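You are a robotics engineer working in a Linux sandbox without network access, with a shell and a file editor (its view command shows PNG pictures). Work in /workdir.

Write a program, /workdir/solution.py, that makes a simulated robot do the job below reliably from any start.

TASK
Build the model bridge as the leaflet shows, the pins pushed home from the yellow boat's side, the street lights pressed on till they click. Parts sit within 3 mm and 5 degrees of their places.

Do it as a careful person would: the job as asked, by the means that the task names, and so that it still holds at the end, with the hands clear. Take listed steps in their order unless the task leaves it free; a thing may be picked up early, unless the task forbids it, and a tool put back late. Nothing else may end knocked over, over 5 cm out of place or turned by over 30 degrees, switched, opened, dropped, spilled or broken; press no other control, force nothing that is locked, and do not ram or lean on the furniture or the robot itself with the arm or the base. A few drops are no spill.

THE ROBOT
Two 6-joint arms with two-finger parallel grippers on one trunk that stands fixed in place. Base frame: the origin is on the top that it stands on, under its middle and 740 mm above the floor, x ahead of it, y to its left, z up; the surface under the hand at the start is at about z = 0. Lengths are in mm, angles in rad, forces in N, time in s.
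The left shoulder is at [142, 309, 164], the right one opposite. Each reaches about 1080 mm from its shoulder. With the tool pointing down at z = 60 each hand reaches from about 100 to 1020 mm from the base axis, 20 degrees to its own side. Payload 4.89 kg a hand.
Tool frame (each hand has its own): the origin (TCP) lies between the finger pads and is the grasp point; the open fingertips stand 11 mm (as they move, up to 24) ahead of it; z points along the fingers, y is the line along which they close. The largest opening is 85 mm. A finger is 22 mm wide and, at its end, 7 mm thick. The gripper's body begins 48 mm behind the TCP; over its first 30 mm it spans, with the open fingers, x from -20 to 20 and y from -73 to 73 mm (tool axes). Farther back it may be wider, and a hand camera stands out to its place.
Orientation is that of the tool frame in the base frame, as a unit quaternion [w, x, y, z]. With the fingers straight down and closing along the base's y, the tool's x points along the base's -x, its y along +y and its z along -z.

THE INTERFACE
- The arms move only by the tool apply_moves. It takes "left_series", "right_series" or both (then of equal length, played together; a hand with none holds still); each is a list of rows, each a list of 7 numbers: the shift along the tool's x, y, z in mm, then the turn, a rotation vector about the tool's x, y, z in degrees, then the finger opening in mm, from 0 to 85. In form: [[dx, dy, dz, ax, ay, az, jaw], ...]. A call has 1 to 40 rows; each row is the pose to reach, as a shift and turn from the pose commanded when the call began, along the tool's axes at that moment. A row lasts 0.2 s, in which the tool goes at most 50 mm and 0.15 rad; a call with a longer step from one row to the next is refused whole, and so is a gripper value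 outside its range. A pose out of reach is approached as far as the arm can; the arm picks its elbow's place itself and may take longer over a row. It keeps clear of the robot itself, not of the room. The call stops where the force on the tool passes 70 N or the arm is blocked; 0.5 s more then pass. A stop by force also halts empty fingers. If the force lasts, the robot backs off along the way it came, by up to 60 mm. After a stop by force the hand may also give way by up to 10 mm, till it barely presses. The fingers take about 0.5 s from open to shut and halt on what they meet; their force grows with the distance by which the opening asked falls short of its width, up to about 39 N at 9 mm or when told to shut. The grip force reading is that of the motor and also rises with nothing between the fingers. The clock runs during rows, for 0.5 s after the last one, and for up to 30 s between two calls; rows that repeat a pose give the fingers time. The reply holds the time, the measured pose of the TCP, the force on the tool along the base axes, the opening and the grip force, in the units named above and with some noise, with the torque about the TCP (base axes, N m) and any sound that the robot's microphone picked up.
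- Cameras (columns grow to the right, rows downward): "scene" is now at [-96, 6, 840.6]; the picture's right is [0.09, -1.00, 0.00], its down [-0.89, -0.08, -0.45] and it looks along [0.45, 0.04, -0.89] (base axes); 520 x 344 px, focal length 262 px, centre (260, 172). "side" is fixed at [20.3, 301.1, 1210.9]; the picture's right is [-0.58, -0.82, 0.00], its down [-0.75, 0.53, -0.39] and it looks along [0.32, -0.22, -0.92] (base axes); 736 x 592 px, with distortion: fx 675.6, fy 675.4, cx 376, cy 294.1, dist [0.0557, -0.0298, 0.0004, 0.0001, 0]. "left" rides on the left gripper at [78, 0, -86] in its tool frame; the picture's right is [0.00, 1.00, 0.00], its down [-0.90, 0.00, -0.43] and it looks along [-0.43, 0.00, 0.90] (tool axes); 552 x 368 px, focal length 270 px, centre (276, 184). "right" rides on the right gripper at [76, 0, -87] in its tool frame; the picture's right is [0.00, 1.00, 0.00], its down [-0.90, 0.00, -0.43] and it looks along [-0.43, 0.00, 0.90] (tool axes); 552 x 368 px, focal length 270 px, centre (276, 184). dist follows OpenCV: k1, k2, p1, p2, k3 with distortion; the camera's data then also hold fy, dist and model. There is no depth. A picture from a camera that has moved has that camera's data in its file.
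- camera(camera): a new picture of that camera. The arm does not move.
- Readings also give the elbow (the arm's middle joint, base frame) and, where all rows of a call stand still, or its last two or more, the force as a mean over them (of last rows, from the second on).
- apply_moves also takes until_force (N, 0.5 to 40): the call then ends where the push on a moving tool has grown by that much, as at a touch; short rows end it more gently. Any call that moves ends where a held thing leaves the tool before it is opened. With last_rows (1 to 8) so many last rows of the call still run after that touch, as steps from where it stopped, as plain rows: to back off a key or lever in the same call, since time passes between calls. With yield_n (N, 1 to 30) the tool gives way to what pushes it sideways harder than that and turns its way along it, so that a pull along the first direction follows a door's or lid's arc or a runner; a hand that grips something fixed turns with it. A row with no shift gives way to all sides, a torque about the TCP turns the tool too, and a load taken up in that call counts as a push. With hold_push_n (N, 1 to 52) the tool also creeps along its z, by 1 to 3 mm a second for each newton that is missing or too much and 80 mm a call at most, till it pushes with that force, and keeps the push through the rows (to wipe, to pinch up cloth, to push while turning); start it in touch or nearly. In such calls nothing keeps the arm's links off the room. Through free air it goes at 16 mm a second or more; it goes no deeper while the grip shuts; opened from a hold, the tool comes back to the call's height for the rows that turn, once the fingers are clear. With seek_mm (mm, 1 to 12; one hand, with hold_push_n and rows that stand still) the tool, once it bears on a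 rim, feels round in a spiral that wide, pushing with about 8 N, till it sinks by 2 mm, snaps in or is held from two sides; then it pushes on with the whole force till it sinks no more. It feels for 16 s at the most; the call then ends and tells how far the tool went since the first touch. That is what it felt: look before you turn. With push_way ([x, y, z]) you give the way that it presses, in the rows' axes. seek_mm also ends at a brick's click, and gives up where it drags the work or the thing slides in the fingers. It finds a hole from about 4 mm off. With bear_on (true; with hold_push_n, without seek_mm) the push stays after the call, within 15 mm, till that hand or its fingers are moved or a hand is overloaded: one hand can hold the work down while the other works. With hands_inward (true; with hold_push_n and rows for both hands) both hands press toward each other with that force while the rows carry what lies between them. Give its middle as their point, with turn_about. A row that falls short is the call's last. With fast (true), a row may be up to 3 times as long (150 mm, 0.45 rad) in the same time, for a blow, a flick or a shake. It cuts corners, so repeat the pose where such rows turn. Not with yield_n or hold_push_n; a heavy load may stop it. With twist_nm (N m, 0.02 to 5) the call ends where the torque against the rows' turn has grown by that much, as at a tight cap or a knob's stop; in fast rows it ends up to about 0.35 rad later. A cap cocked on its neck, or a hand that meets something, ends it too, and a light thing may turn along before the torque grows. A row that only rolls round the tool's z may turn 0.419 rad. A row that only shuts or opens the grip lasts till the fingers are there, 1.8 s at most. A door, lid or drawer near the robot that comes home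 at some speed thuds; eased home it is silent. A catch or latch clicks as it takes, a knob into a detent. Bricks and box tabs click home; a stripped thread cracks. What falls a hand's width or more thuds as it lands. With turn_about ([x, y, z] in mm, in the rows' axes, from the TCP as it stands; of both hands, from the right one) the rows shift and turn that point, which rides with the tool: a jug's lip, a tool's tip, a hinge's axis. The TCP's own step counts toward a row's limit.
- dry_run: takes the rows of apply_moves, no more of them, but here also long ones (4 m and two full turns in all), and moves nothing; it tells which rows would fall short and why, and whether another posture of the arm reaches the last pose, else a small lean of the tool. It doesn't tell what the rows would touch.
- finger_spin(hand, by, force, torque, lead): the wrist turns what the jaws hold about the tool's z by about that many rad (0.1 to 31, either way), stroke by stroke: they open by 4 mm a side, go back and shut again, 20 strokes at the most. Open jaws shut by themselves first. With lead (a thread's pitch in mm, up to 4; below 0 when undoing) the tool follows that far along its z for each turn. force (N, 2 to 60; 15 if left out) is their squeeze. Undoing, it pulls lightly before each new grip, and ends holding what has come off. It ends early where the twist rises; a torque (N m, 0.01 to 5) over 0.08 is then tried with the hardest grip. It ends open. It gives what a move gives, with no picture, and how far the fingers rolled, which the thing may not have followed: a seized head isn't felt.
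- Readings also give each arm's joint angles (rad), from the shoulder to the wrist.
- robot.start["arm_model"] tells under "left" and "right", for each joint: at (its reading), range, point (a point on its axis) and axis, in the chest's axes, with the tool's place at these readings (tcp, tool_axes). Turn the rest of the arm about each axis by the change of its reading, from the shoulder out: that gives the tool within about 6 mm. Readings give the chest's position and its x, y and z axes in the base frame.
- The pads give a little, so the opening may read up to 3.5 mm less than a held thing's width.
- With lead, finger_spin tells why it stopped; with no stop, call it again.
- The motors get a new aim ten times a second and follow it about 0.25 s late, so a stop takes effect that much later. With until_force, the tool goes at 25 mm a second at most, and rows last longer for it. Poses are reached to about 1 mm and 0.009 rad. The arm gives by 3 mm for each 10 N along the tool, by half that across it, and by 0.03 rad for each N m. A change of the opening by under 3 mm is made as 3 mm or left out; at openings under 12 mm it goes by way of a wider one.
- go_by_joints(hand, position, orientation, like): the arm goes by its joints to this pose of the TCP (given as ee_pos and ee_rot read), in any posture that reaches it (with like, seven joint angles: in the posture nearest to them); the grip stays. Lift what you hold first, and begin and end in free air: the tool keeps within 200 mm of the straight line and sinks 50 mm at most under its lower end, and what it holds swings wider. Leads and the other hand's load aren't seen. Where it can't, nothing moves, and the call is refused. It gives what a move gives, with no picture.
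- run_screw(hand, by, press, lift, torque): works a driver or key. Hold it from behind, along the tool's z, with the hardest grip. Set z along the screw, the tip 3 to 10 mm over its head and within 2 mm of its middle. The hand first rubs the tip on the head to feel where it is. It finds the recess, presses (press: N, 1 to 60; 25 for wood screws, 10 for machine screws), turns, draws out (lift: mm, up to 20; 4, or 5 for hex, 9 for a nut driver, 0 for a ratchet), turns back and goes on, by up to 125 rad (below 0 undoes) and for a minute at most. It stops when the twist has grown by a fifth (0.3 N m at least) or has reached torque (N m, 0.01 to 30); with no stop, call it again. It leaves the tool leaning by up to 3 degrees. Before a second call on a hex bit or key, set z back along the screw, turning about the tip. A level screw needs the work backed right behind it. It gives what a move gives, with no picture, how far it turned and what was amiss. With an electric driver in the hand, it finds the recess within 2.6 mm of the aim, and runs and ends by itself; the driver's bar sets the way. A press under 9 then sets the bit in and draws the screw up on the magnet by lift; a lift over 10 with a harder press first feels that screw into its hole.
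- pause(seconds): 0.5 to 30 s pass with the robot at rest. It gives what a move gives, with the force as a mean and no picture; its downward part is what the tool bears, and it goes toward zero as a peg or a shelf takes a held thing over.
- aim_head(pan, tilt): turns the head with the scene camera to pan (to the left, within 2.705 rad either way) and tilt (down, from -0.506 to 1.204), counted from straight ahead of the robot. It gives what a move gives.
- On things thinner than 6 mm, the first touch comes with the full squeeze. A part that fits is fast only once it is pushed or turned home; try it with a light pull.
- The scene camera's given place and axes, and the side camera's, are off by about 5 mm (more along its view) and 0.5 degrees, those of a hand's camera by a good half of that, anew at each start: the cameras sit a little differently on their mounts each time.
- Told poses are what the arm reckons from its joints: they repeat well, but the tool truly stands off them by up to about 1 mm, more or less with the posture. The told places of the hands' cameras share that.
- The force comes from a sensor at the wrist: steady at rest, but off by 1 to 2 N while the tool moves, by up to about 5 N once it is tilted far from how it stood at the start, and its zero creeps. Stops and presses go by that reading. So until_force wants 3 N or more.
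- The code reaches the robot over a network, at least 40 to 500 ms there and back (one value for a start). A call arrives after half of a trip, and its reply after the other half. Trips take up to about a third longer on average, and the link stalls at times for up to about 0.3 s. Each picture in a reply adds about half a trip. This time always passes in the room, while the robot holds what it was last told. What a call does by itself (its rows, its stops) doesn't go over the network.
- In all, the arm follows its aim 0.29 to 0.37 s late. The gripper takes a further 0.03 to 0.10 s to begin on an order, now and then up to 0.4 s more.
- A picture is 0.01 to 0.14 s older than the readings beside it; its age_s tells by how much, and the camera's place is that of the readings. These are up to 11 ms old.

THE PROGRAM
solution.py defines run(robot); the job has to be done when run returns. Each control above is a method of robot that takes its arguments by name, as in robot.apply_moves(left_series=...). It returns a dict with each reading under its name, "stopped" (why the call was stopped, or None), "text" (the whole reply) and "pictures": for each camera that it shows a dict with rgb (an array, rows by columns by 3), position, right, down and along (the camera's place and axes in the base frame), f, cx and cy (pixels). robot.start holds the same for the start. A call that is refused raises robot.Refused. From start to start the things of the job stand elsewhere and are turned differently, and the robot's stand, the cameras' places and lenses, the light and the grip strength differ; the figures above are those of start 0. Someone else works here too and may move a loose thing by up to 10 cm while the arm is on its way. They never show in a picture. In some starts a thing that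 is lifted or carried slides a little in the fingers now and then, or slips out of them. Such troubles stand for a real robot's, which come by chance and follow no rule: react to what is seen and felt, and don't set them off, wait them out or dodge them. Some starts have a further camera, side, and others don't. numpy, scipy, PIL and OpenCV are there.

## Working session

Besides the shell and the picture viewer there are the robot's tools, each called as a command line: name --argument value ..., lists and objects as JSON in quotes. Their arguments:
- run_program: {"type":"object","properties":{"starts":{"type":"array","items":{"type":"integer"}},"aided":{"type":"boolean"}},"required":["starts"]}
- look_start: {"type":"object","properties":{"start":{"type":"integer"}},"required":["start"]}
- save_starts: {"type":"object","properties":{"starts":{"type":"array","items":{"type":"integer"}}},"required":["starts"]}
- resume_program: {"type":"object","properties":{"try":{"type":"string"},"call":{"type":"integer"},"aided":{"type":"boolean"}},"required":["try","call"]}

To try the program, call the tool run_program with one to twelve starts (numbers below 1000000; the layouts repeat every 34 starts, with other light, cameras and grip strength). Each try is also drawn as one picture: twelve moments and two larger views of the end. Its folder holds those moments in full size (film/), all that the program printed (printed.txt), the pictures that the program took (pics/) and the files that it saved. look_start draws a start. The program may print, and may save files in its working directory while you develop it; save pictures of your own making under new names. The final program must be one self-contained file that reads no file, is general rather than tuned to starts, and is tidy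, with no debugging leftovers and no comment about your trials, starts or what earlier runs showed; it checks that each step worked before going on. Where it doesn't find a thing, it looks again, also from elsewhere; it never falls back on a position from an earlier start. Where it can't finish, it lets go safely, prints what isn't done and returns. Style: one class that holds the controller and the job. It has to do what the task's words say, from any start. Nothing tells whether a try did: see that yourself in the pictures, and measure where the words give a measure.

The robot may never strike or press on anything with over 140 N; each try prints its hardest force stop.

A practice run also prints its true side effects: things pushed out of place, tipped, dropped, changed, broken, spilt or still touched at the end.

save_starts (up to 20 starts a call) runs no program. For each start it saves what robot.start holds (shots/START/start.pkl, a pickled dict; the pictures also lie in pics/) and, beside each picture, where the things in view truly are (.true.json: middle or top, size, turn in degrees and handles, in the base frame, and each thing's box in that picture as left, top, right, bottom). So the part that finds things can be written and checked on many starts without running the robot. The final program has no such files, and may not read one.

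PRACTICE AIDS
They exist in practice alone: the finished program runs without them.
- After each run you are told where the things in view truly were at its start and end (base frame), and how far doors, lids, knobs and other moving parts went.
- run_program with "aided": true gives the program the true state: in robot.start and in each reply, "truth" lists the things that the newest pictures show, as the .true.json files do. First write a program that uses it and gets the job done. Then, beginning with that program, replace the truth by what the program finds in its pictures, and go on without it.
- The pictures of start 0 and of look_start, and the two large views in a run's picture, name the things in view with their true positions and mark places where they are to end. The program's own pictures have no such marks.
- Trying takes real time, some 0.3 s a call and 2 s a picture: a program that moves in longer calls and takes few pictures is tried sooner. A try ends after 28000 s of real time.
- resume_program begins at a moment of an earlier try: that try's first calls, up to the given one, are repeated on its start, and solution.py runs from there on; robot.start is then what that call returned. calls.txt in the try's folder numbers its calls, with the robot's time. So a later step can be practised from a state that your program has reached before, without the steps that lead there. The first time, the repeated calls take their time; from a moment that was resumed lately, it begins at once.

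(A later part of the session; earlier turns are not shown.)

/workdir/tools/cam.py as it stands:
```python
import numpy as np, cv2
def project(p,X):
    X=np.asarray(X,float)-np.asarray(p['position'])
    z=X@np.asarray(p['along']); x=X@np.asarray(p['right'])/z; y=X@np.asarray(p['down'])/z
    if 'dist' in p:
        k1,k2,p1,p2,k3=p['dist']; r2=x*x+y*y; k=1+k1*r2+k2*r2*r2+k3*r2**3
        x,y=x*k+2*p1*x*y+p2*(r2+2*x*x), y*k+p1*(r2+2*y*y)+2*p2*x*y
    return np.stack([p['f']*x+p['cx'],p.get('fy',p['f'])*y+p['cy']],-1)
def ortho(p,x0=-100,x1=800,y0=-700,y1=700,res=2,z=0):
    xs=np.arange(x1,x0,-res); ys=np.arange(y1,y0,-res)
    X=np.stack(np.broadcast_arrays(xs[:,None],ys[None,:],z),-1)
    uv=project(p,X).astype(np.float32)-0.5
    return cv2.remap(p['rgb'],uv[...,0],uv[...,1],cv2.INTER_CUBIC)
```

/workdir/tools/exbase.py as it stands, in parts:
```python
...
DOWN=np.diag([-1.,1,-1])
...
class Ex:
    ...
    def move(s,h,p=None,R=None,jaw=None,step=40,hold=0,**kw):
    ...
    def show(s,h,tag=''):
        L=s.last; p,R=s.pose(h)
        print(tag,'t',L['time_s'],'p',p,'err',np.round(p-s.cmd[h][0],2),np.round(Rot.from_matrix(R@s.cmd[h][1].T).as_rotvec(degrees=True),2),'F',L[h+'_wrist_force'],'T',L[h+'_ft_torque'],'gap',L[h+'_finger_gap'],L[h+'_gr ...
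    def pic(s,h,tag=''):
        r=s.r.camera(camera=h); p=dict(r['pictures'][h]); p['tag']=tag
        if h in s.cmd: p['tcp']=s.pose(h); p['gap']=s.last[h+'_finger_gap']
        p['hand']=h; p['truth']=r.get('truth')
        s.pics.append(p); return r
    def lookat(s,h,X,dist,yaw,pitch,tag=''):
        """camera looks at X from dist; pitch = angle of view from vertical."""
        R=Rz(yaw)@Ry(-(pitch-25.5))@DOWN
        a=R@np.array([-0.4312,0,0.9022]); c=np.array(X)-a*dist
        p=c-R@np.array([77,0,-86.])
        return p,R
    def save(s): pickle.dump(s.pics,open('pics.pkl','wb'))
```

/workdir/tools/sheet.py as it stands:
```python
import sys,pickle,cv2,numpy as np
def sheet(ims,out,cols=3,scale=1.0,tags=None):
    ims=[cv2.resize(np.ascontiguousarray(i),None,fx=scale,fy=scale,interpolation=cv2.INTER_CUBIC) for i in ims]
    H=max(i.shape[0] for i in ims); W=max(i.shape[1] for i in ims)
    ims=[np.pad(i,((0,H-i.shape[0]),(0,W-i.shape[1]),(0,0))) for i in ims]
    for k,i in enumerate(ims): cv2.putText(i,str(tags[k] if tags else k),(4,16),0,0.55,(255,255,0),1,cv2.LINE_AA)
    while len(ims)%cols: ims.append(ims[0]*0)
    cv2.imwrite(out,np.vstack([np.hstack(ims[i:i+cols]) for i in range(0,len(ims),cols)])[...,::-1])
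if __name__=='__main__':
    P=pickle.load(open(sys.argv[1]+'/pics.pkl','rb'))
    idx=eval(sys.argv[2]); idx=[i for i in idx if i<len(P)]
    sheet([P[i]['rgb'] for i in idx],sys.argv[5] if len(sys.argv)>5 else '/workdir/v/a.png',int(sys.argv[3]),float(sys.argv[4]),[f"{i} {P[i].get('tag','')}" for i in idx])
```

View /workdir/v/a.png

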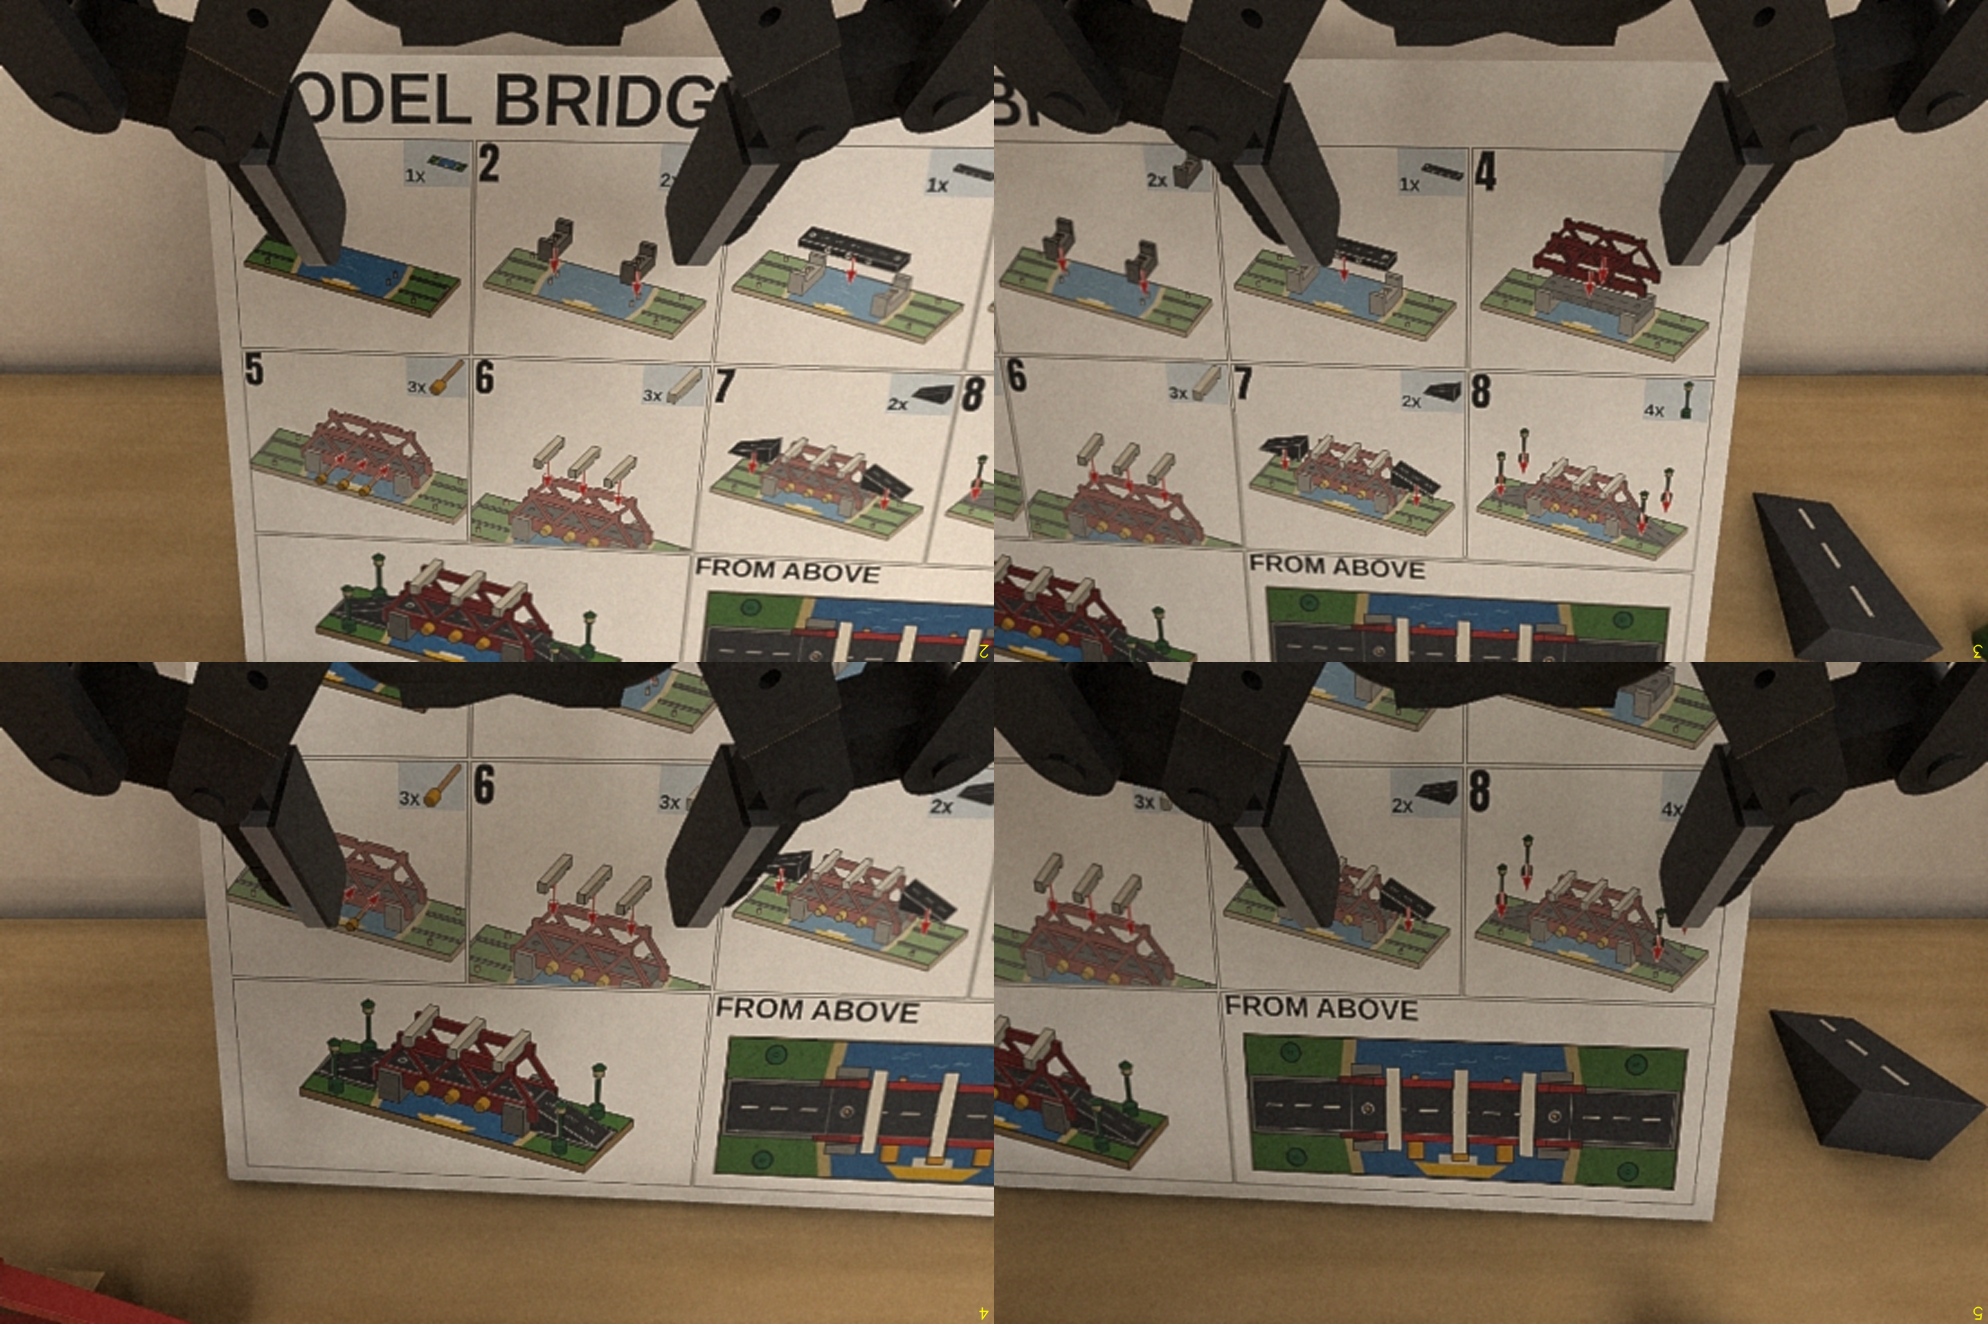

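```bash
cd /workdir && cat tools/exbase.py > solution.py; cat >> solution.py <<'E'
def run(robot):
    e=Ex(robot)
    def look(h,X,d,yaw,pitch,tag):
        p,R=e.lookat(h,X,d,yaw,pitch)
        p0=e.cmd[h][0]
        if np.linalg.norm(p[:2]-p0[:2])>10 and min(p[2],p0[2])<130:
            e.move(h,[p0[0],p0[1],max(140,p0[2])]); e.move(h,[p[0],p[1],max(140,p[2])],R)
        e.move(h,p,R,hold=2); e.show(h,tag); e.pic(h,tag)
    h='left'
    look(h,[315,17,10],330,0,0,'plate')
    look(h,[315,17,10],300,0,25.5,'plate')
    look(h,[315,17,10],300,80,25.5,'plate')
    look(h,[315,17,10],300,-80,25.5,'plate')
    look(h,[315,17,10],300,-140,25.5,'plate')
    look(h,[335,160,10],170,0,0,'plateL')
    look(h,[335,160,10],170,0,35,'plateL')
    look(h,[335,-130,10],170,0,0,'plateR')
    look(h,[335,-130,10],170,0,35,'plateR')
    look(h,[315,110,10],140,90,45,'pegs')
    look(h,[453,53,9],170,0,25.5,'deck')
    look(h,[453,53,9],170,0,55,'deck')
    look(h,[455,340,80],170,0,25.5,'truss')
    look(h,[455,340,80],190,0,60,'truss')
    look(h,[475,340,96],150,0,0,'truss')
    look(h,[357,526,30],160,-26,0,'pier')
    look(h,[357,526,30],160,64,25.5,'pier')
    look(h,[357,526,30],160,64,45,'pier')
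    e.move(h,[350,500,250],DOWN)
    h='right'
    look(h,[315,17,10],330,0,0,'plate')
    look(h,[315,17,10],300,0,25.5,'plate')
    look(h,[315,17,10],300,-80,25.5,'plate')
    look(h,[315,17,10],300,80,25.5,'plate')
    look(h,[315,17,10],300,140,25.5,'plate')
    look(h,[404,-292,7],150,17,25.5,'pin')
    look(h,[496,-334,9],150,12,45,'brace')
    look(h,[450,-166,22],160,-15,45,'ramp')
    look(h,[448,-461,55],170,-20,55,'lamp')
    look(h,[315,-320,10],160,0,35,'cradle')
    e.save()
E
```

```text
(no output)
```

run_program --starts '[0]'

```text
start 0: the program ran to its end; ended at 137 s after 89 calls; force stops 0; side effects: none; picture: runs/004_start0/film.png
truly, at the start (base frame, mm): grey pier middle [172.0, 295.0, 24.0], turned -173.0 degrees; grey pier middle [357.0, 526.0, 24.0], turned -116.0 degrees; black road deck middle [453.0, 53.0, 9.0], turned -94.0 degrees; red truss middle [495.0, 338.0, 52.0], turned -92.0 degrees; red truss middle [447.0, 340.0, 52.0], turned -92.0 degrees; yellow-headed pin middle [157.0, -111.0, 7.0], turned 54.0 degrees; yellow-headed pin middle [404.0, -292.0, 7.0], turned -163.0 degrees; yellow-headed pin middle [329.0, -449.0, 7.0], turned -136.0 degrees; white cross brace middle [135.0, -220.0, 9.0], turned -120.0 degrees; white cross brace middle [496.0, -334.0, 9.0], turned 12.0 degrees; white cross brace middle [619.0, -453.0, 9.0], turned 155.0 degrees; black ramp middle [450.0, -166.0, 22.0], turned -105.0 degrees; black ramp middle [625.0, -274.0, 22.0], turned -10.0 degrees; green street light middle [357.0, 345.0, 44.0], turned 75.0 degrees; green street light middle [294.0, 319.0, 44.0], turned 50.0 degrees; green street light middle [448.0, -461.0, 44.0], turned 72.0 degrees
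truly, at the end (base frame, mm): grey pier middle [357.0, 526.0, 24.0], turned -116.0 degrees; black road deck middle [453.0, 53.0, 9.0], turned -94.0 degrees; red truss middle [495.0, 338.0, 52.0], turned -92.0 degrees; red truss middle [447.0, 340.0, 52.0], turned -92.0 degrees; yellow-headed pin middle [157.0, -111.0, 7.0], turned 54.0 degrees; yellow-headed pin middle [404.0, -292.0, 7.0], turned -163.0 degrees; yellow-headed pin middle [329.0, -449.0, 7.0], turned -136.0 degrees; white cross brace middle [135.0, -220.0, 9.0], turned -120.0 degrees; white cross brace middle [496.0, -334.0, 9.0], turned 12.0 degrees; white cross brace middle [619.0, -453.0, 9.0], turned 155.0 degrees; black ramp middle [450.0, -166.0, 22.0], turned -105.0 degrees; black ramp middle [625.0, -274.0, 22.0], turned -10.0 degrees; green street light middle [357.0, 345.0, 44.0], turned 75.0 degrees; green street light middle [294.0, 319.0, 44.0], turned 50.0 degrees; green street light middle [448.0, -461.0, 44.0], turned 72.0 degrees; green street light middle [584.0, -352.0, 44.0], turned 107.0 degrees
4, -0.3] T [0.05, -0.11, -0.08] gap 85.2 0.0 {}
deck t 55.4 p [457.   52.7  77.2] err [ 0.3  -0.3   0.83] [-0.23 -0.11  0.11] F [0.1, 0.4, -0.2] T [-0.05, 0.03, 0.01] gap 85.2 0.1 {}
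deck t 60.2 p [422.8  52.8  69.9] err [-0.24 -0.2   0.44] [-0.03 -0.05  0.11] F [0.4, 0.8, 0.2] T [-0.11, 0.07, -0.03] gap 85.2 0.1 {}
truss t 65.7 p [458.6 340.1 147.6] err [-0.1   0.1   0.23] [-0.23 -0.11 -0.11] F [0.3, -0.1, 0.5] T [-0.01, 0.04, -0.01] gap 85.2 0.1 {}
truss t 68.3 p [402.5 339.6 148.1] err [-0.06 -0.4   0.5 ] [ 0.07  0.06 -0.22] F [0.5, 1.5, -0.9] T [-0.18, -0.01, -0.11] gap 85.2 0.0 {}
truss t 71.5 p [507.6 339.7 135.9] err [ 0.24 -0.3   0.68] [ 0.   -0.09  0.  ] F [0.5, -0.7, 0.8] T [0.06, 0.01, -0.03] gap 85.2 0.1 {}
pier t 76.5 p [386.2 511.8  79.8] err [ 0.12 -0.02  0.58] [-0.09 -0.12  0.07] F [-0.4, -1.4, 0.7] T [0.14, -0.09, -0.1] gap 85.2 0.0 {}
pier t 83.0 p [360.5 532.7  88.7] err [-0.01 -0.5   0.35] [-0.16  0.04 -0.15] F [0.7, -0.2, 0.5] T [0.03, 0.11, 0.02] gap 85.2 0.0 {}
pier t 87.7 p [352.  515.3  88.1] err [0.23 0.02 0.42] [-0.17  0.12 -0.03] F [-0.6, -0.3, -0.6] T [0.05, -0.07, -0.04] gap 85.2 0.1 {}
plate t 94.3 p [346.3  16.4 229.5] err [-0.92 -0.6   0.29] [ 0.14 -0.21  0.09] F [0.3, -0.7, 0.6] T [0.1, -0.06, -0.02] gap 85.2 0.1 {}
plate t 96.7 p [262.1  16.9 194.8] err [-0.54 -0.1   0.14] [0. 0. 0.] F [0.6, -0.2, -0.2] T [0.05, 0.08, -0.01] gap 85.2 0.0 {}
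plate t 100.3 p [305.5  68.7 194.5] err [-0.41  0.14 -0.16] [-0.18  0.15 -0.02] F [-0.1, -0.5, 0.3] T [0.08, -0.02, -0.02] gap 85.2 0.0 {}
plate t 105.9 p [305.7 -34.6 194.5] err [-0.21 -0.04 -0.16] [0.19 0.31 0.02] F [0.2, 0.6, 0.0] T [-0.09, 0.05, -0.01] gap 85.2 0.0 {}
plate t 109.0 p [354.5 -16.9 194.7] err [-0.61 -0.24  0.04] [ 0.04  0.11 -0.13] F [-0.6, -0.2, -0.1] T [0.02, -0.09, 0.0] gap 85.2 0.1 {}
pin t 116.3 p [ 415.3 -288.6   56.5] err [-0.48 -0.2   0.17] [0.21 0.15 0.25] F [0.4, 0.4, 0.6] T [-0.07, 0.05, -0.01] gap 85.2 0.2 {}
brace t 121.4 p [ 491.1 -335.1   59.4] err [-0.15 -0.09 -0.21] [0.22 0.18 0.16] F [0.2, -0.4, 0.4] T [0.05, 0.06, -0.01] gap 85.2 0.1 {}
ramp t 126.7 p [ 438.3 -163.7   79.7] err [-0.18 -0.79  0.02] [ 0.13 -0.03 -0.02] F [0.3, -0.2, -0.3] T [0.02, 0.06, -0.02] gap 85.2 0.1 {}
lamp t 132.1 p [ 419.6 -450.9  115. ] err [-0.25 -0.15 -0.46] [-0.16  0.24 -0.06] F [0.7, -0.6, -0.4] T [0.06, 0.08, -0.02] gap 85.2 0.3 {}
cradle t 137.0 p [ 313.2 -320.7   68.6] err [-0.07 -0.7  -0.27] [-0.1  -0.02 -0.12] F [0.2, -0.5, 0.2] T [0.05, 0.05, 0.0] gap 85.2 0.2 {}
```

```bash
cd /workdir; sed -i 's/sheet(\[P\[i\]\[.rgb.\] for i in idx\]/sheet([(255*(P[i]["rgb"][::-1,::-1]\/255.)**0.7).astype(np.uint8) for i in idx]/' tools/sheet.py; python3 tools/sheet.py runs/004_start0 "[0,5,8,9,10,11,12,13,14,15,16,17]" 3 1.2;  python3 tools/sheet.py runs/004_start0 "[23,24,25,26,27,22]" 3 1.2 v/b.png
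```

```text
(no output)
```

View /workdir/v/a.png

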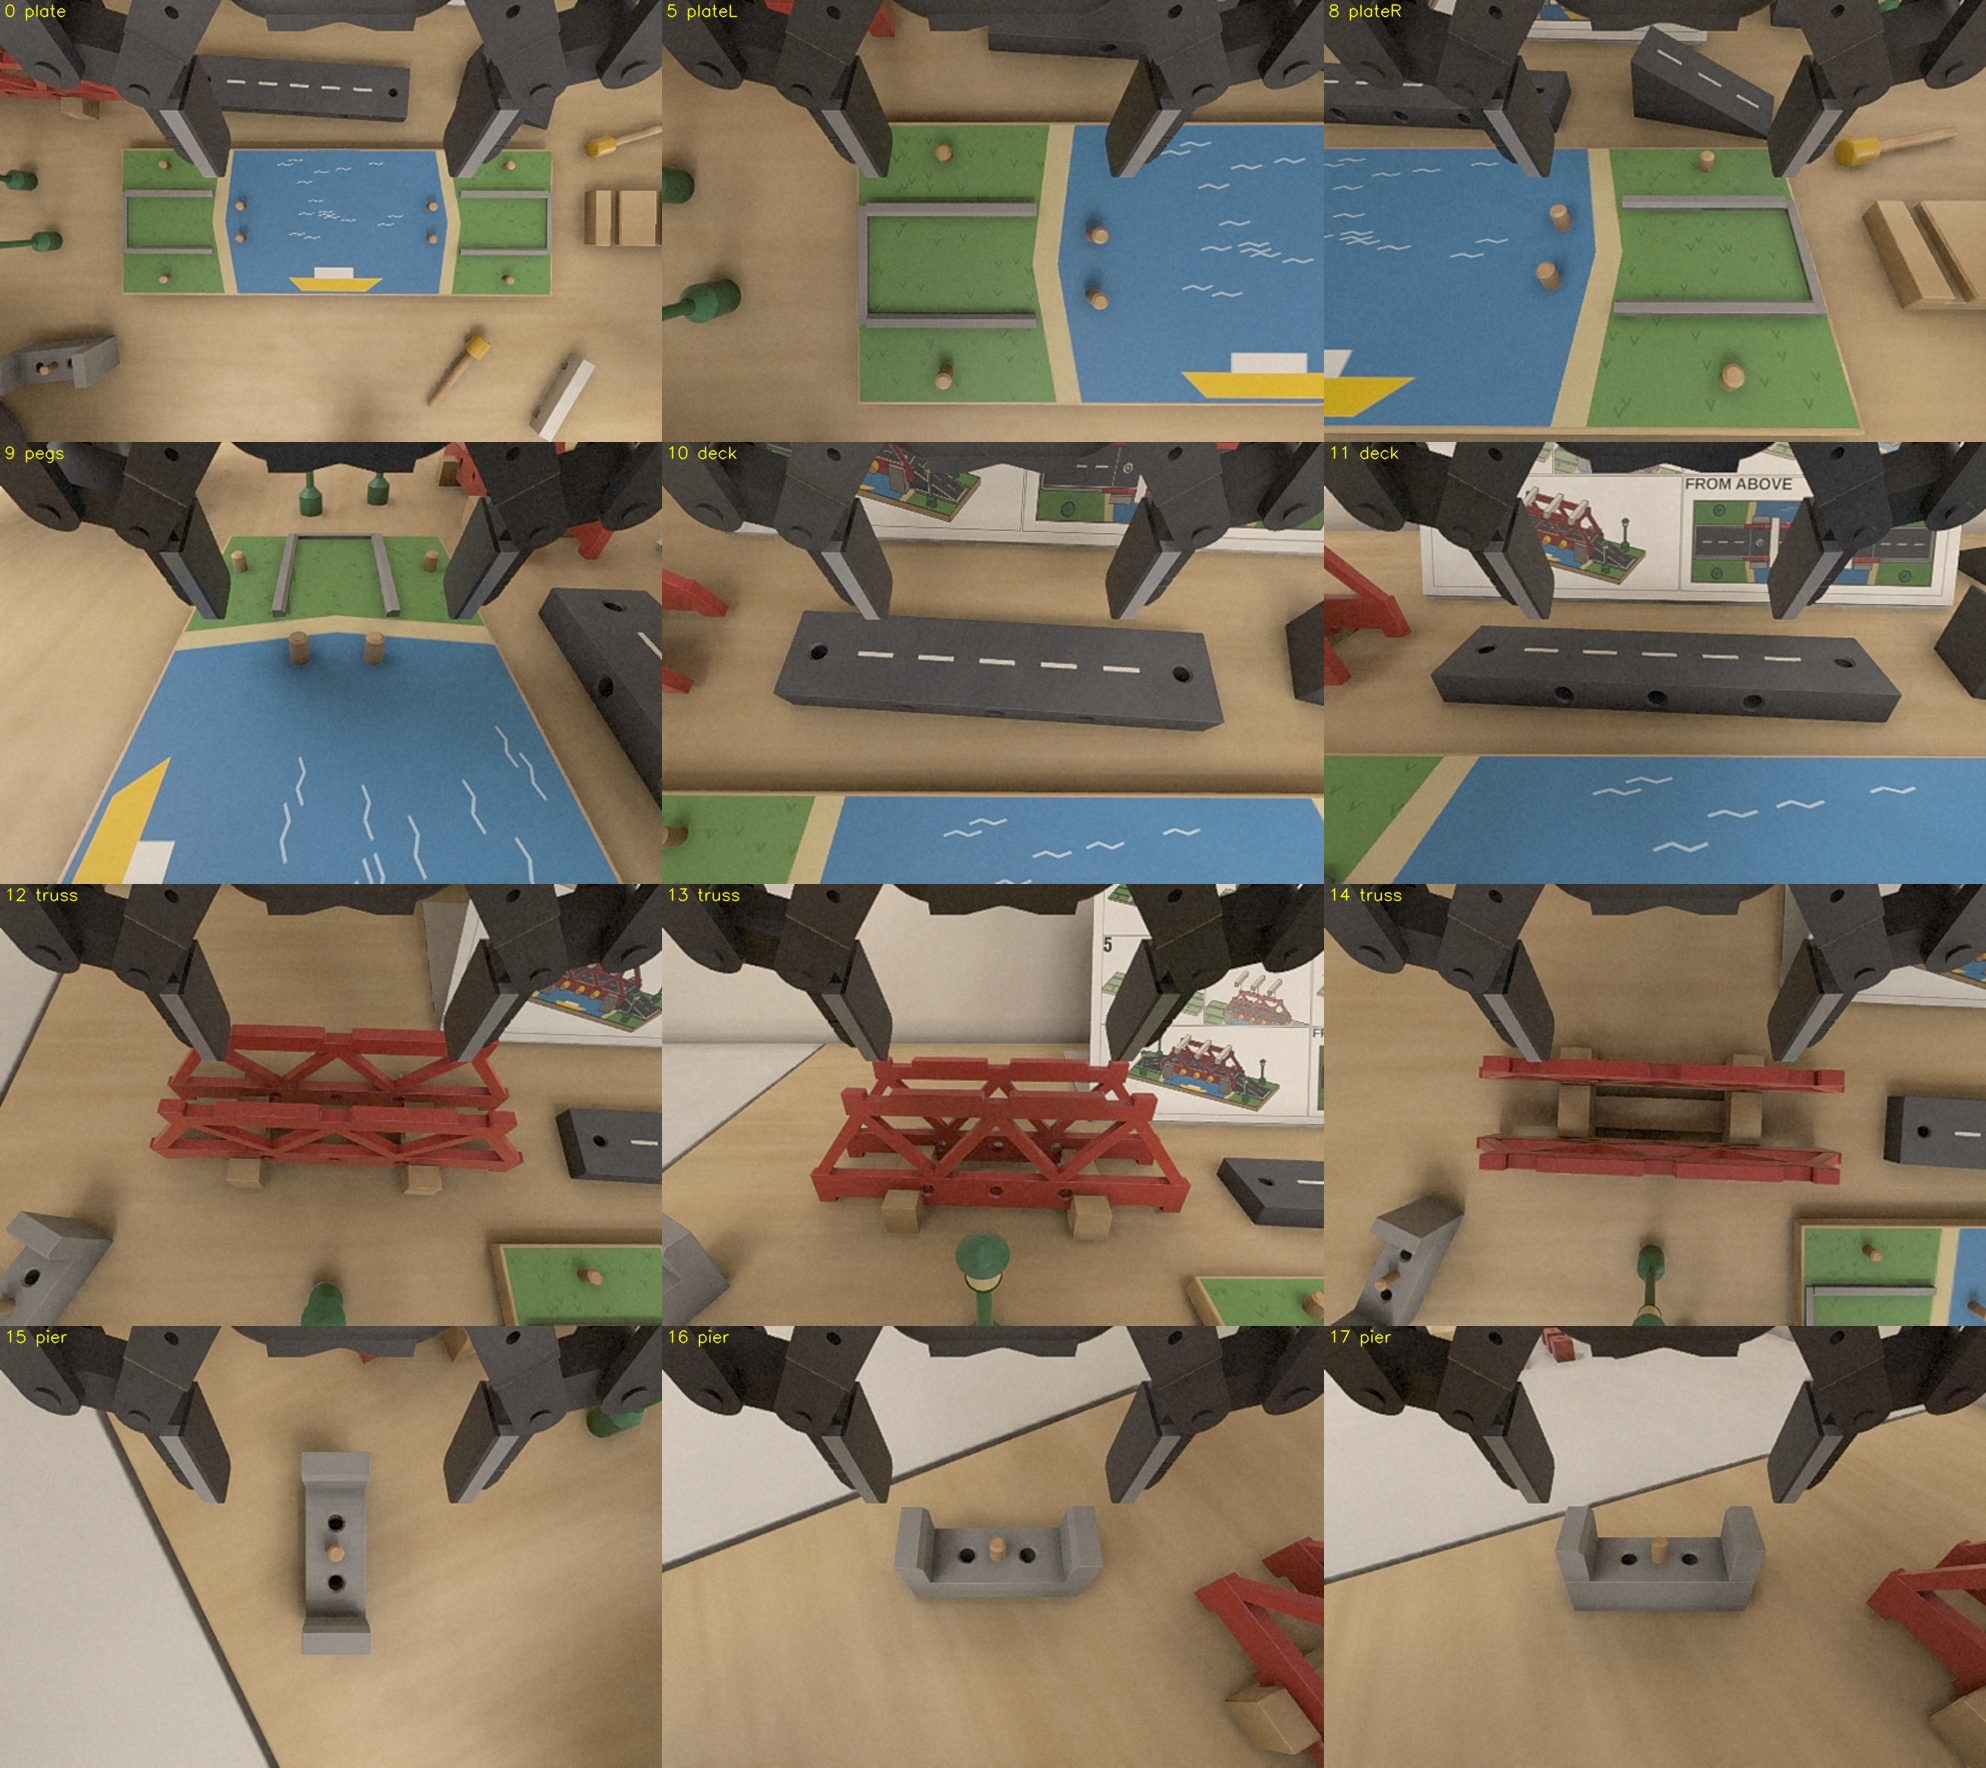

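View /workdir/v/b.png

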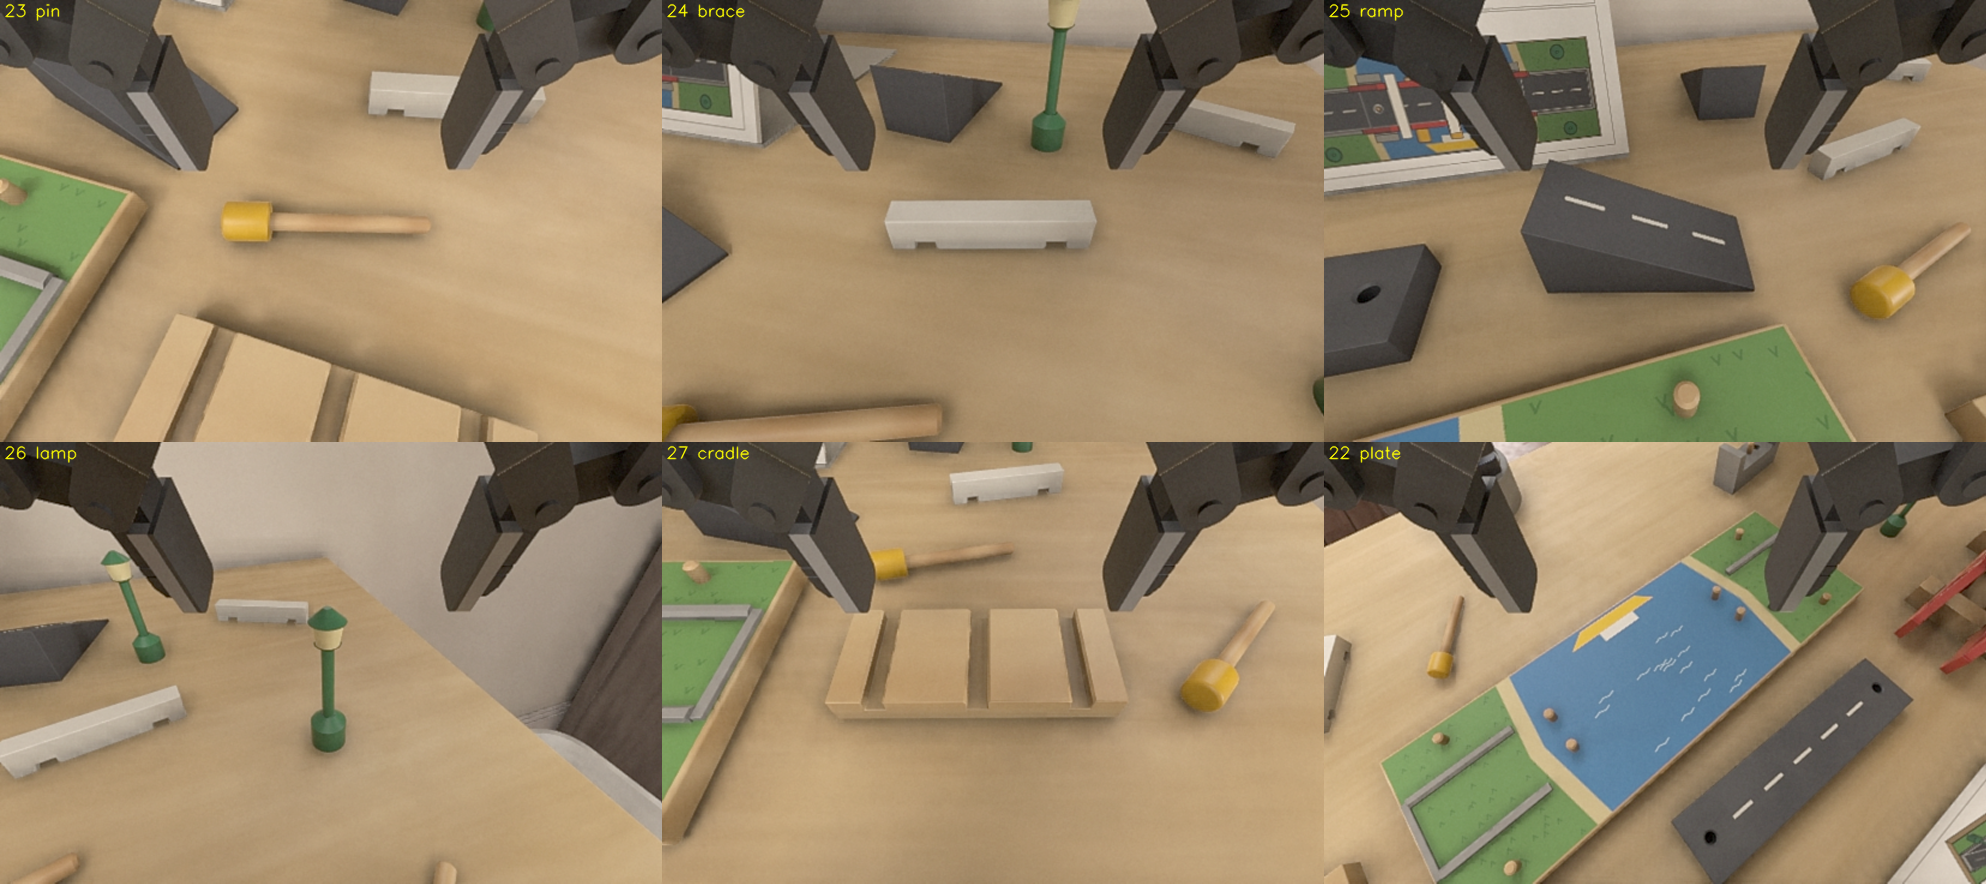

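```bash
cd /workdir && cat > tools/ba.py <<'E'
import sys; sys.path.insert(0,'/workdir/tools')
import numpy as np, cv2, pickle
from cam import project
from scipy.spatial.transform import Rotation as Rot
from scipy.optimize import least_squares
def corrected(p,c):
    A=np.stack([p['right'],p['down'],p['along']],1)
    U,_,V=np.linalg.svd(A); A=U@V
    q=dict(p); q['position']=p['position']+A@c[:3]; B=A@Rot.from_rotvec(c[3:6]).as_matrix()
    q['right'],q['down'],q['along']=B.T
    if len(c)>6: q['f']=p['f']*(1+c[6])
    return q
def plane(p,O,U,V,ur,vr,res,grid=0,gamma=0.7):
    """image with columns along U from ur[0], rows along V from vr[1] down"""
    us=np.arange(ur[0],ur[1],res); vs=np.arange(vr[1],vr[0],-res)
    X=np.asarray(O,float)+us[None,:,None]*np.asarray(U,float)+vs[:,None,None]*np.asarray(V,float)
    uv=project(p,X).astype(np.float32)-0.5
    im=cv2.remap(p['rgb'],uv[...,0],uv[...,1],cv2.INTER_CUBIC)
    if grid:
        im=(255*(im/255.)**gamma).astype(np.uint8)
        o=im.copy()
        for u in np.arange(np.ceil(ur[0]/grid)*grid,ur[1],grid):
            c=int(round((u-ur[0])/res)); cv2.line(o,(c,0),(c,9999),(0,255,255),1)
        for v in np.arange(np.ceil(vr[0]/grid)*grid,vr[1],grid):
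            r=int(round((vr[1]-v)/res)); cv2.line(o,(0,r),(9999,r),(0,255,255),1)
        im=cv2.addWeighted(im,0.78,o,0.22,0)
        for u in np.arange(np.ceil(ur[0]/grid)*grid,ur[1],grid):
            cv2.putText(im,'%g'%u,(int((u-ur[0])/res)+2,12),0,0.4,(255,255,255),1,cv2.LINE_AA)
        for v in np.arange(np.ceil(vr[0]/grid)*grid,vr[1],grid):
            cv2.putText(im,'%g'%v,(2,int((vr[1]-v)/res)-2),0,0.4,(255,255,255),1,cv2.LINE_AA)
    return im
if __name__=='__main__':
    P=pickle.load(open('/workdir/runs/004_start0/pics.pkl','rb'))
    idx=[0,1,2,3,4,5,6,7,8,9,18,19,20,21,22]
    C={'left':np.zeros(6),'right':np.zeros(6)}; z=12.
    for it in range(4):
        res=0.5
        O=[315,17,z]
        Q={i:corrected(P[i],C[P[i]['hand']]) for i in idx}
        ims={i:plane(Q[i],O,[0,-1,0],[1,0,0],(-250,250),(-100,100),res).astype(np.float32) for i in idx}
        feats=[(-117,0),(117,0),(-47,-60),(47,-60),(-20,-48),(20,-48),(-37,-70),(37,-70),(-10,5),(-35,-12),(55,0),(-45,62),(42,62),(-30,25),(-33,42),(-129,0),(129,0)]
        obs=[]
        for k,(u,v) in enumerate(feats):
            c=int((u+250)/res); r=int((100-v)/res); w=18
            T=ims[0][r-w:r+w+1,c-w:c+w+1]
            for i in idx:
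                s=20 if it==0 else 6
                S=ims[i][r-w-s:r+w+s+1,c-w-s:c+w+s+1]
                if S.shape[0]<2*(w+s)+1 or S.min()==0: continue
                m=cv2.matchTemplate(S,T,cv2.TM_CCOEFF_NORMED); _,mv,_,(a,b)=cv2.minMaxLoc(m)
                if mv<0.85 or not(0<a<2*s and 0<b<2*s): continue
                da=0.5*(m[b,a-1]-m[b,a+1])/(m[b,a-1]-2*m[b,a]+m[b,a+1]); db=0.5*(m[b-1,a]-m[b+1,a])/(m[b-1,a]-2*m[b,a]+m[b+1,a])
                X=np.array([315+v-(b+db-s)*res,17-(u+(a+da-s)*res),z])
                obs.append((k,i,project(Q[i],X)))
        def f(x):
            c={'left':x[:6],'right':x[6:12]}; Q={i:corrected(P[i],c[P[i]['hand']]) for i in idx}; F=x[13:].reshape(-1,2)
            return np.concatenate([project(Q[i],[*F[k],x[12]])-uv for k,i,uv in obs]+[x[:12]/np.tile([3,3,3,.005,.005,.005],2)*0.2])
        x0=np.r_[C['left'],C['right'],z,np.array([[315+v,17-u] for u,v in feats]).ravel()]
        r=least_squares(f,x0,loss='soft_l1',f_scale=0.3,x_scale='jac'); x=r.x
        C={'left':x[:6],'right':x[6:12]}; z=x[12]
        print(len(obs),np.round(x[:13],4),np.sqrt(np.mean(r.fun**2)))
    e=r.fun[:2*len(obs)].reshape(-1,2)
    for i in idx:
        m=[j for j,o in enumerate(obs) if o[1]==i]; print(i,len(m),e[m].mean(0).round(2),e[m].std(0).round(2))
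    pickle.dump((C,z),open('/workdir/cal0.pkl','wb'))
    for i in (0,5,18,27):
        p=P[i]; t,R=p['tcp']; print(R.T@(p['position']-t),R.T@p['along'],R.T@p['right'])
    cv2.imwrite('/workdir/v/a.png',np.vstack([plane(corrected(P[i],C['left']),[315,17,z],[0,-1,0],[1,0,0],ur,(-85,85),0.2,10) for i,ur in ((5,(-230,60)),(7,(-60,230)))])[...,::-1])
E
python3 tools/ba.py
```

```text
182 [ 1.4058e+00  4.7594e+00 -6.3532e+00  8.2000e-03  5.0000e-03 -1.4000e-03
 -2.4840e+00  2.1174e+00  1.5377e+00 -5.0000e-04  4.0000e-03  5.6000e-03
  1.7151e+01] 0.3396376519021784
186 [ 1.49090e+00  4.55640e+00 -6.13920e+00  7.50000e-03  4.80000e-03
 -1.60000e-03 -2.33050e+00  1.88420e+00  1.63880e+00 -1.20000e-03
  3.50000e-03  6.30000e-03  1.70793e+01] 0.2915064179985019
187 [ 1.48300e+00  4.56780e+00 -6.15000e+00  7.60000e-03  4.80000e-03
 -1.80000e-03 -2.36900e+00  1.69330e+00  1.65750e+00 -1.80000e-03
  3.60000e-03  5.90000e-03  1.71077e+01] 0.2802738674041967
186 [ 1.50770e+00  4.55990e+00 -6.15050e+00  7.50000e-03  4.80000e-03
 -1.90000e-03 -2.26980e+00  1.77140e+00  1.63300e+00 -1.60000e-03
  3.30000e-03  5.80000e-03  1.70942e+01] 0.2843749039436312
0 17 [-0.04 -0.04] [0.16 0.1 ]
1 16 [-0.29 -0.18] [0.22 0.17]
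2 17 [-0.01 -0.2 ] [0.1  0.14]
3 17 [0.02 0.19] [0.09 0.16]
4 16 [0.33 0.19] [0.1  0.09]
5 6 [0.05 0.15] [0.14 0.29]
6 5 [-0.19  0.07] [0.36 0.35]
7 5 [0.12 0.11] [0.1  0.18]
8 4 [-0.49 -0.1 ] [0.33 0.1 ]
9 4 [ 0.4  -0.08] [0.63 0.2 ]
18 13 [ 0.18 -0.14] [0.15 0.11]
19 15 [0.36 0.16] [0.26 0.14]
20 17 [-0.04 -0.46] [0.12 0.2 ]
21 17 [-0.01  0.18] [0.17 0.25]
22 17 [-0.41  0.14] [0.15 0.16]
[ 78.25707879  -0.47392401 -86.29006324] [-0.43262709  0.00145961  0.90157329] [-7.13926567e-04  1.00000227e+00 -1.85577440e-03]
[ 7.82326615e+01  4.20117811e-03 -8.68961487e+01] [-0.4319478  -0.00105067  0.90189912] [2.16032043e-04 9.99999622e-01 1.26877819e-03]
[ 76.5456452   -0.6864508  -86.37837106] [-4.30877475e-01 -1.94774017e-04  9.02421965e-01] [-1.08709885e-03  1.00000186e+00 -3.04992609e-04]
[ 76.77207473  -0.32794765 -86.99172944] [-4.30924014e-01 -3.65592966e-04  9.02379798e-01] [6.61772405e-04 1.00000402e+00 5.72085123e-04]
```

View /workdir/v/a.png

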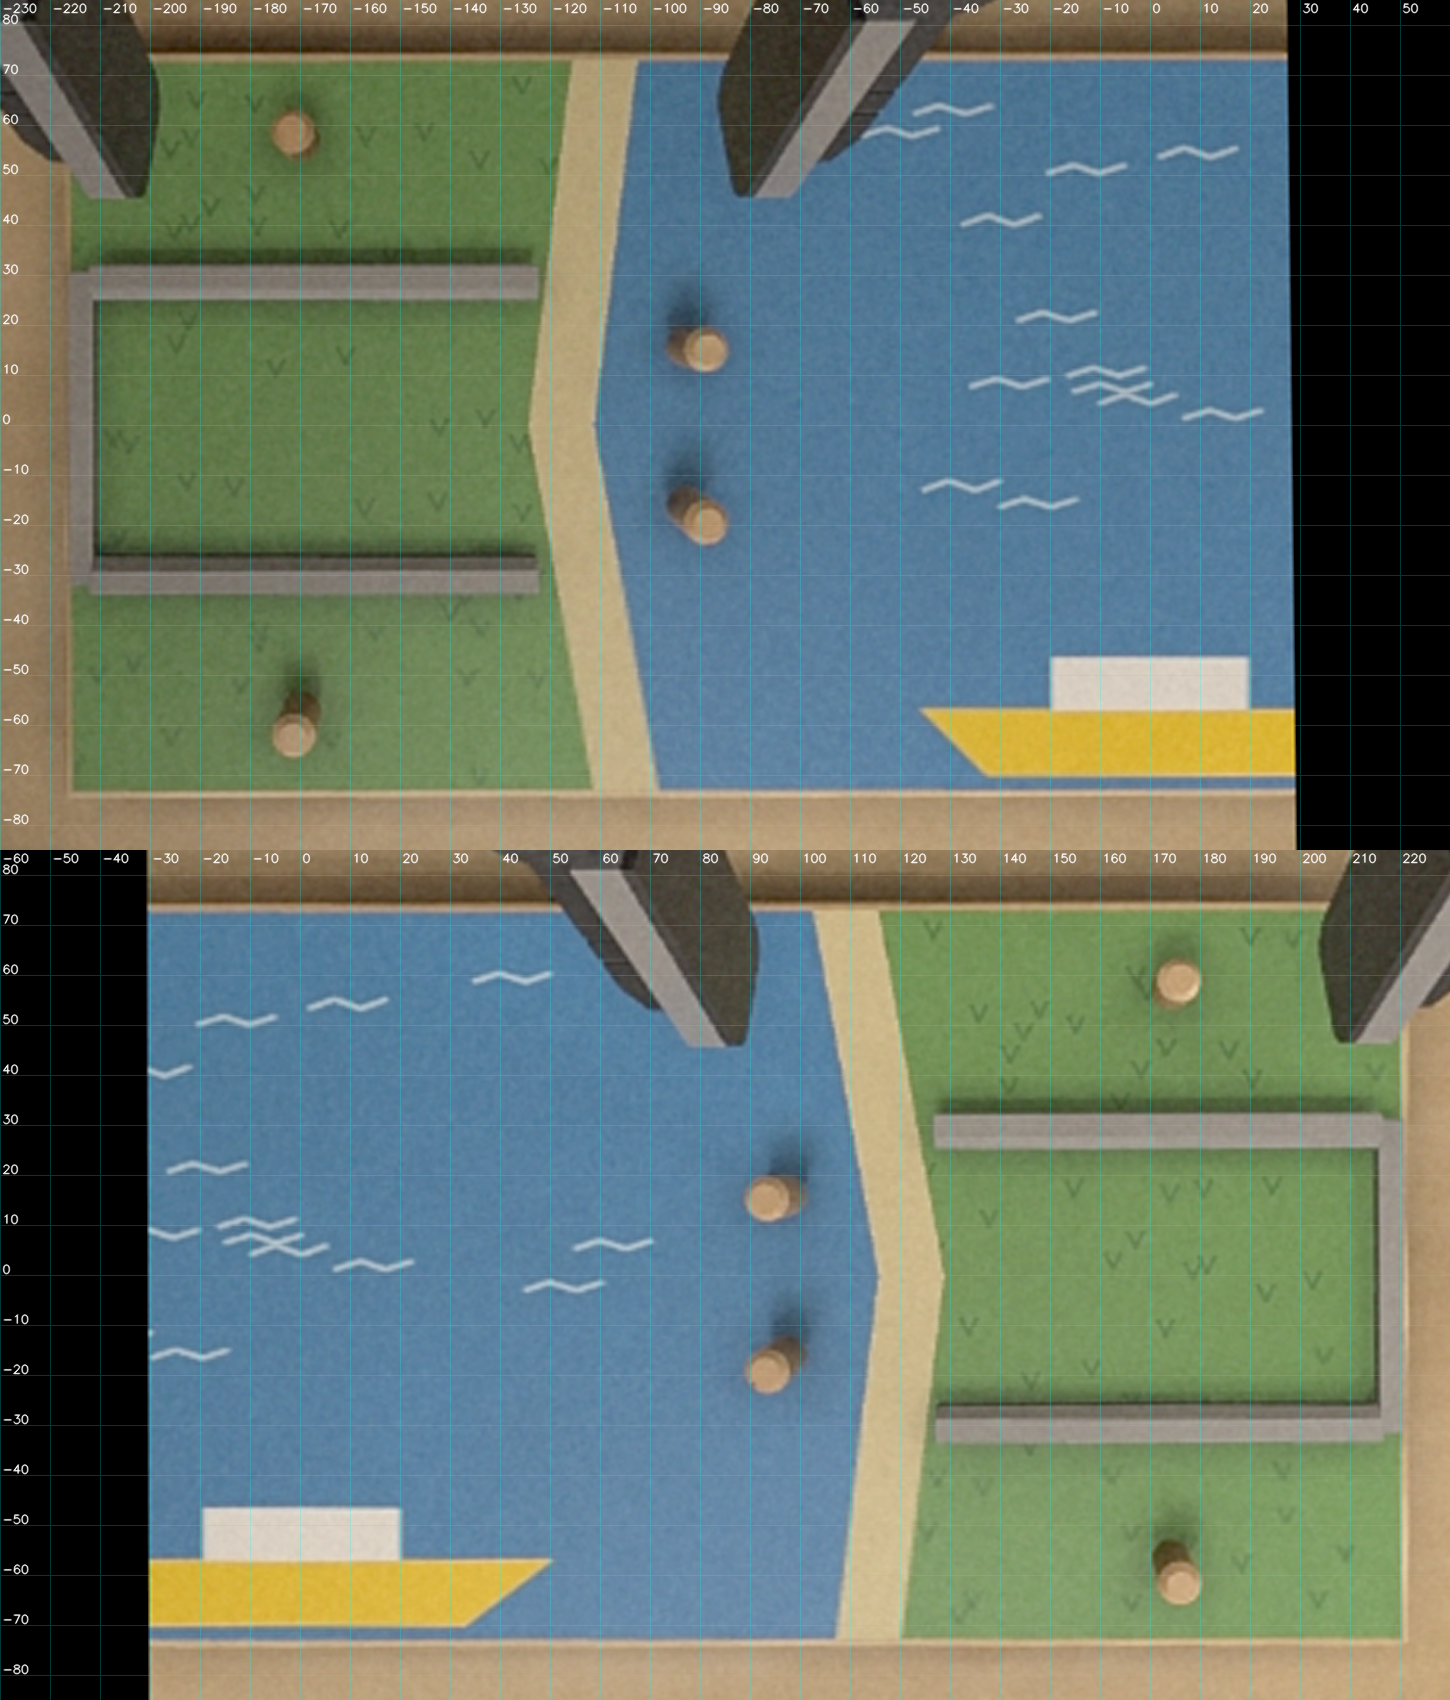

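```bash
cd /workdir && cat > /tmp/m.py <<'E'
import sys; sys.path.insert(0,'/workdir/tools')
from ba import *; from sheet import sheet
P=pickle.load(open('/workdir/runs/004_start0/pics.pkl','rb')); C,z=pickle.load(open('cal0.pkl','rb'))
Q=[corrected(p,C[p['hand']]) for p in P]
def d(a): return np.array([np.cos(np.radians(a)),np.sin(np.radians(a)),0])
Z=[0,0,1]
t=plane(Q[13],np.array([447,340,8])-4*d(-2),d(-92),Z,(-130,130),(-10,95),0.14,10)
dk=plane(Q[11],np.array([453,53,0])-25*d(-4),d(-94),Z,(-130,130),(-8,26),0.14,10)
pr=plane(Q[17],np.array([357,526,0])-16*d(64),d(-26),Z,(-55,55),(-8,60),0.12,10)
pt=plane(Q[15],np.array([357,526,26]),d(-26),d(64),(-55,55),(-34,34),0.12,10)
rows=[t,dk,np.hstack([pr,pt])]
W=max(r.shape[1] for r in rows)
cv2.imwrite('v/a.png',np.vstack([np.pad(r,((0,0),(0,W-r.shape[1]),(0,0))) for r in rows])[...,::-1])
br=plane(Q[24],np.array([496,-334,0])-7*d(12),d(-78),Z,(-55,55),(-6,26),0.12,10)
pn=plane(Q[23],np.array([404,-292,7]),d(-73),d(17),(-55,55),(-16,16),0.12,10)
rp=plane(Q[25],np.array([450,-166,0])-25*d(-15),d(-105),Z,(-55,55),(-6,50),0.12,10)
lp=plane(Q[26],np.array([448,-461,0]),d(-110),Z,(-30,30),(-15,105),0.12,10)
a=np.vstack([br,pn,rp]); cv2.imwrite('v/b.png',np.hstack([a[:1000],lp[:1000]])[...,::-1])
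E
python3 /tmp/m.py
```

```text
(no output)
```

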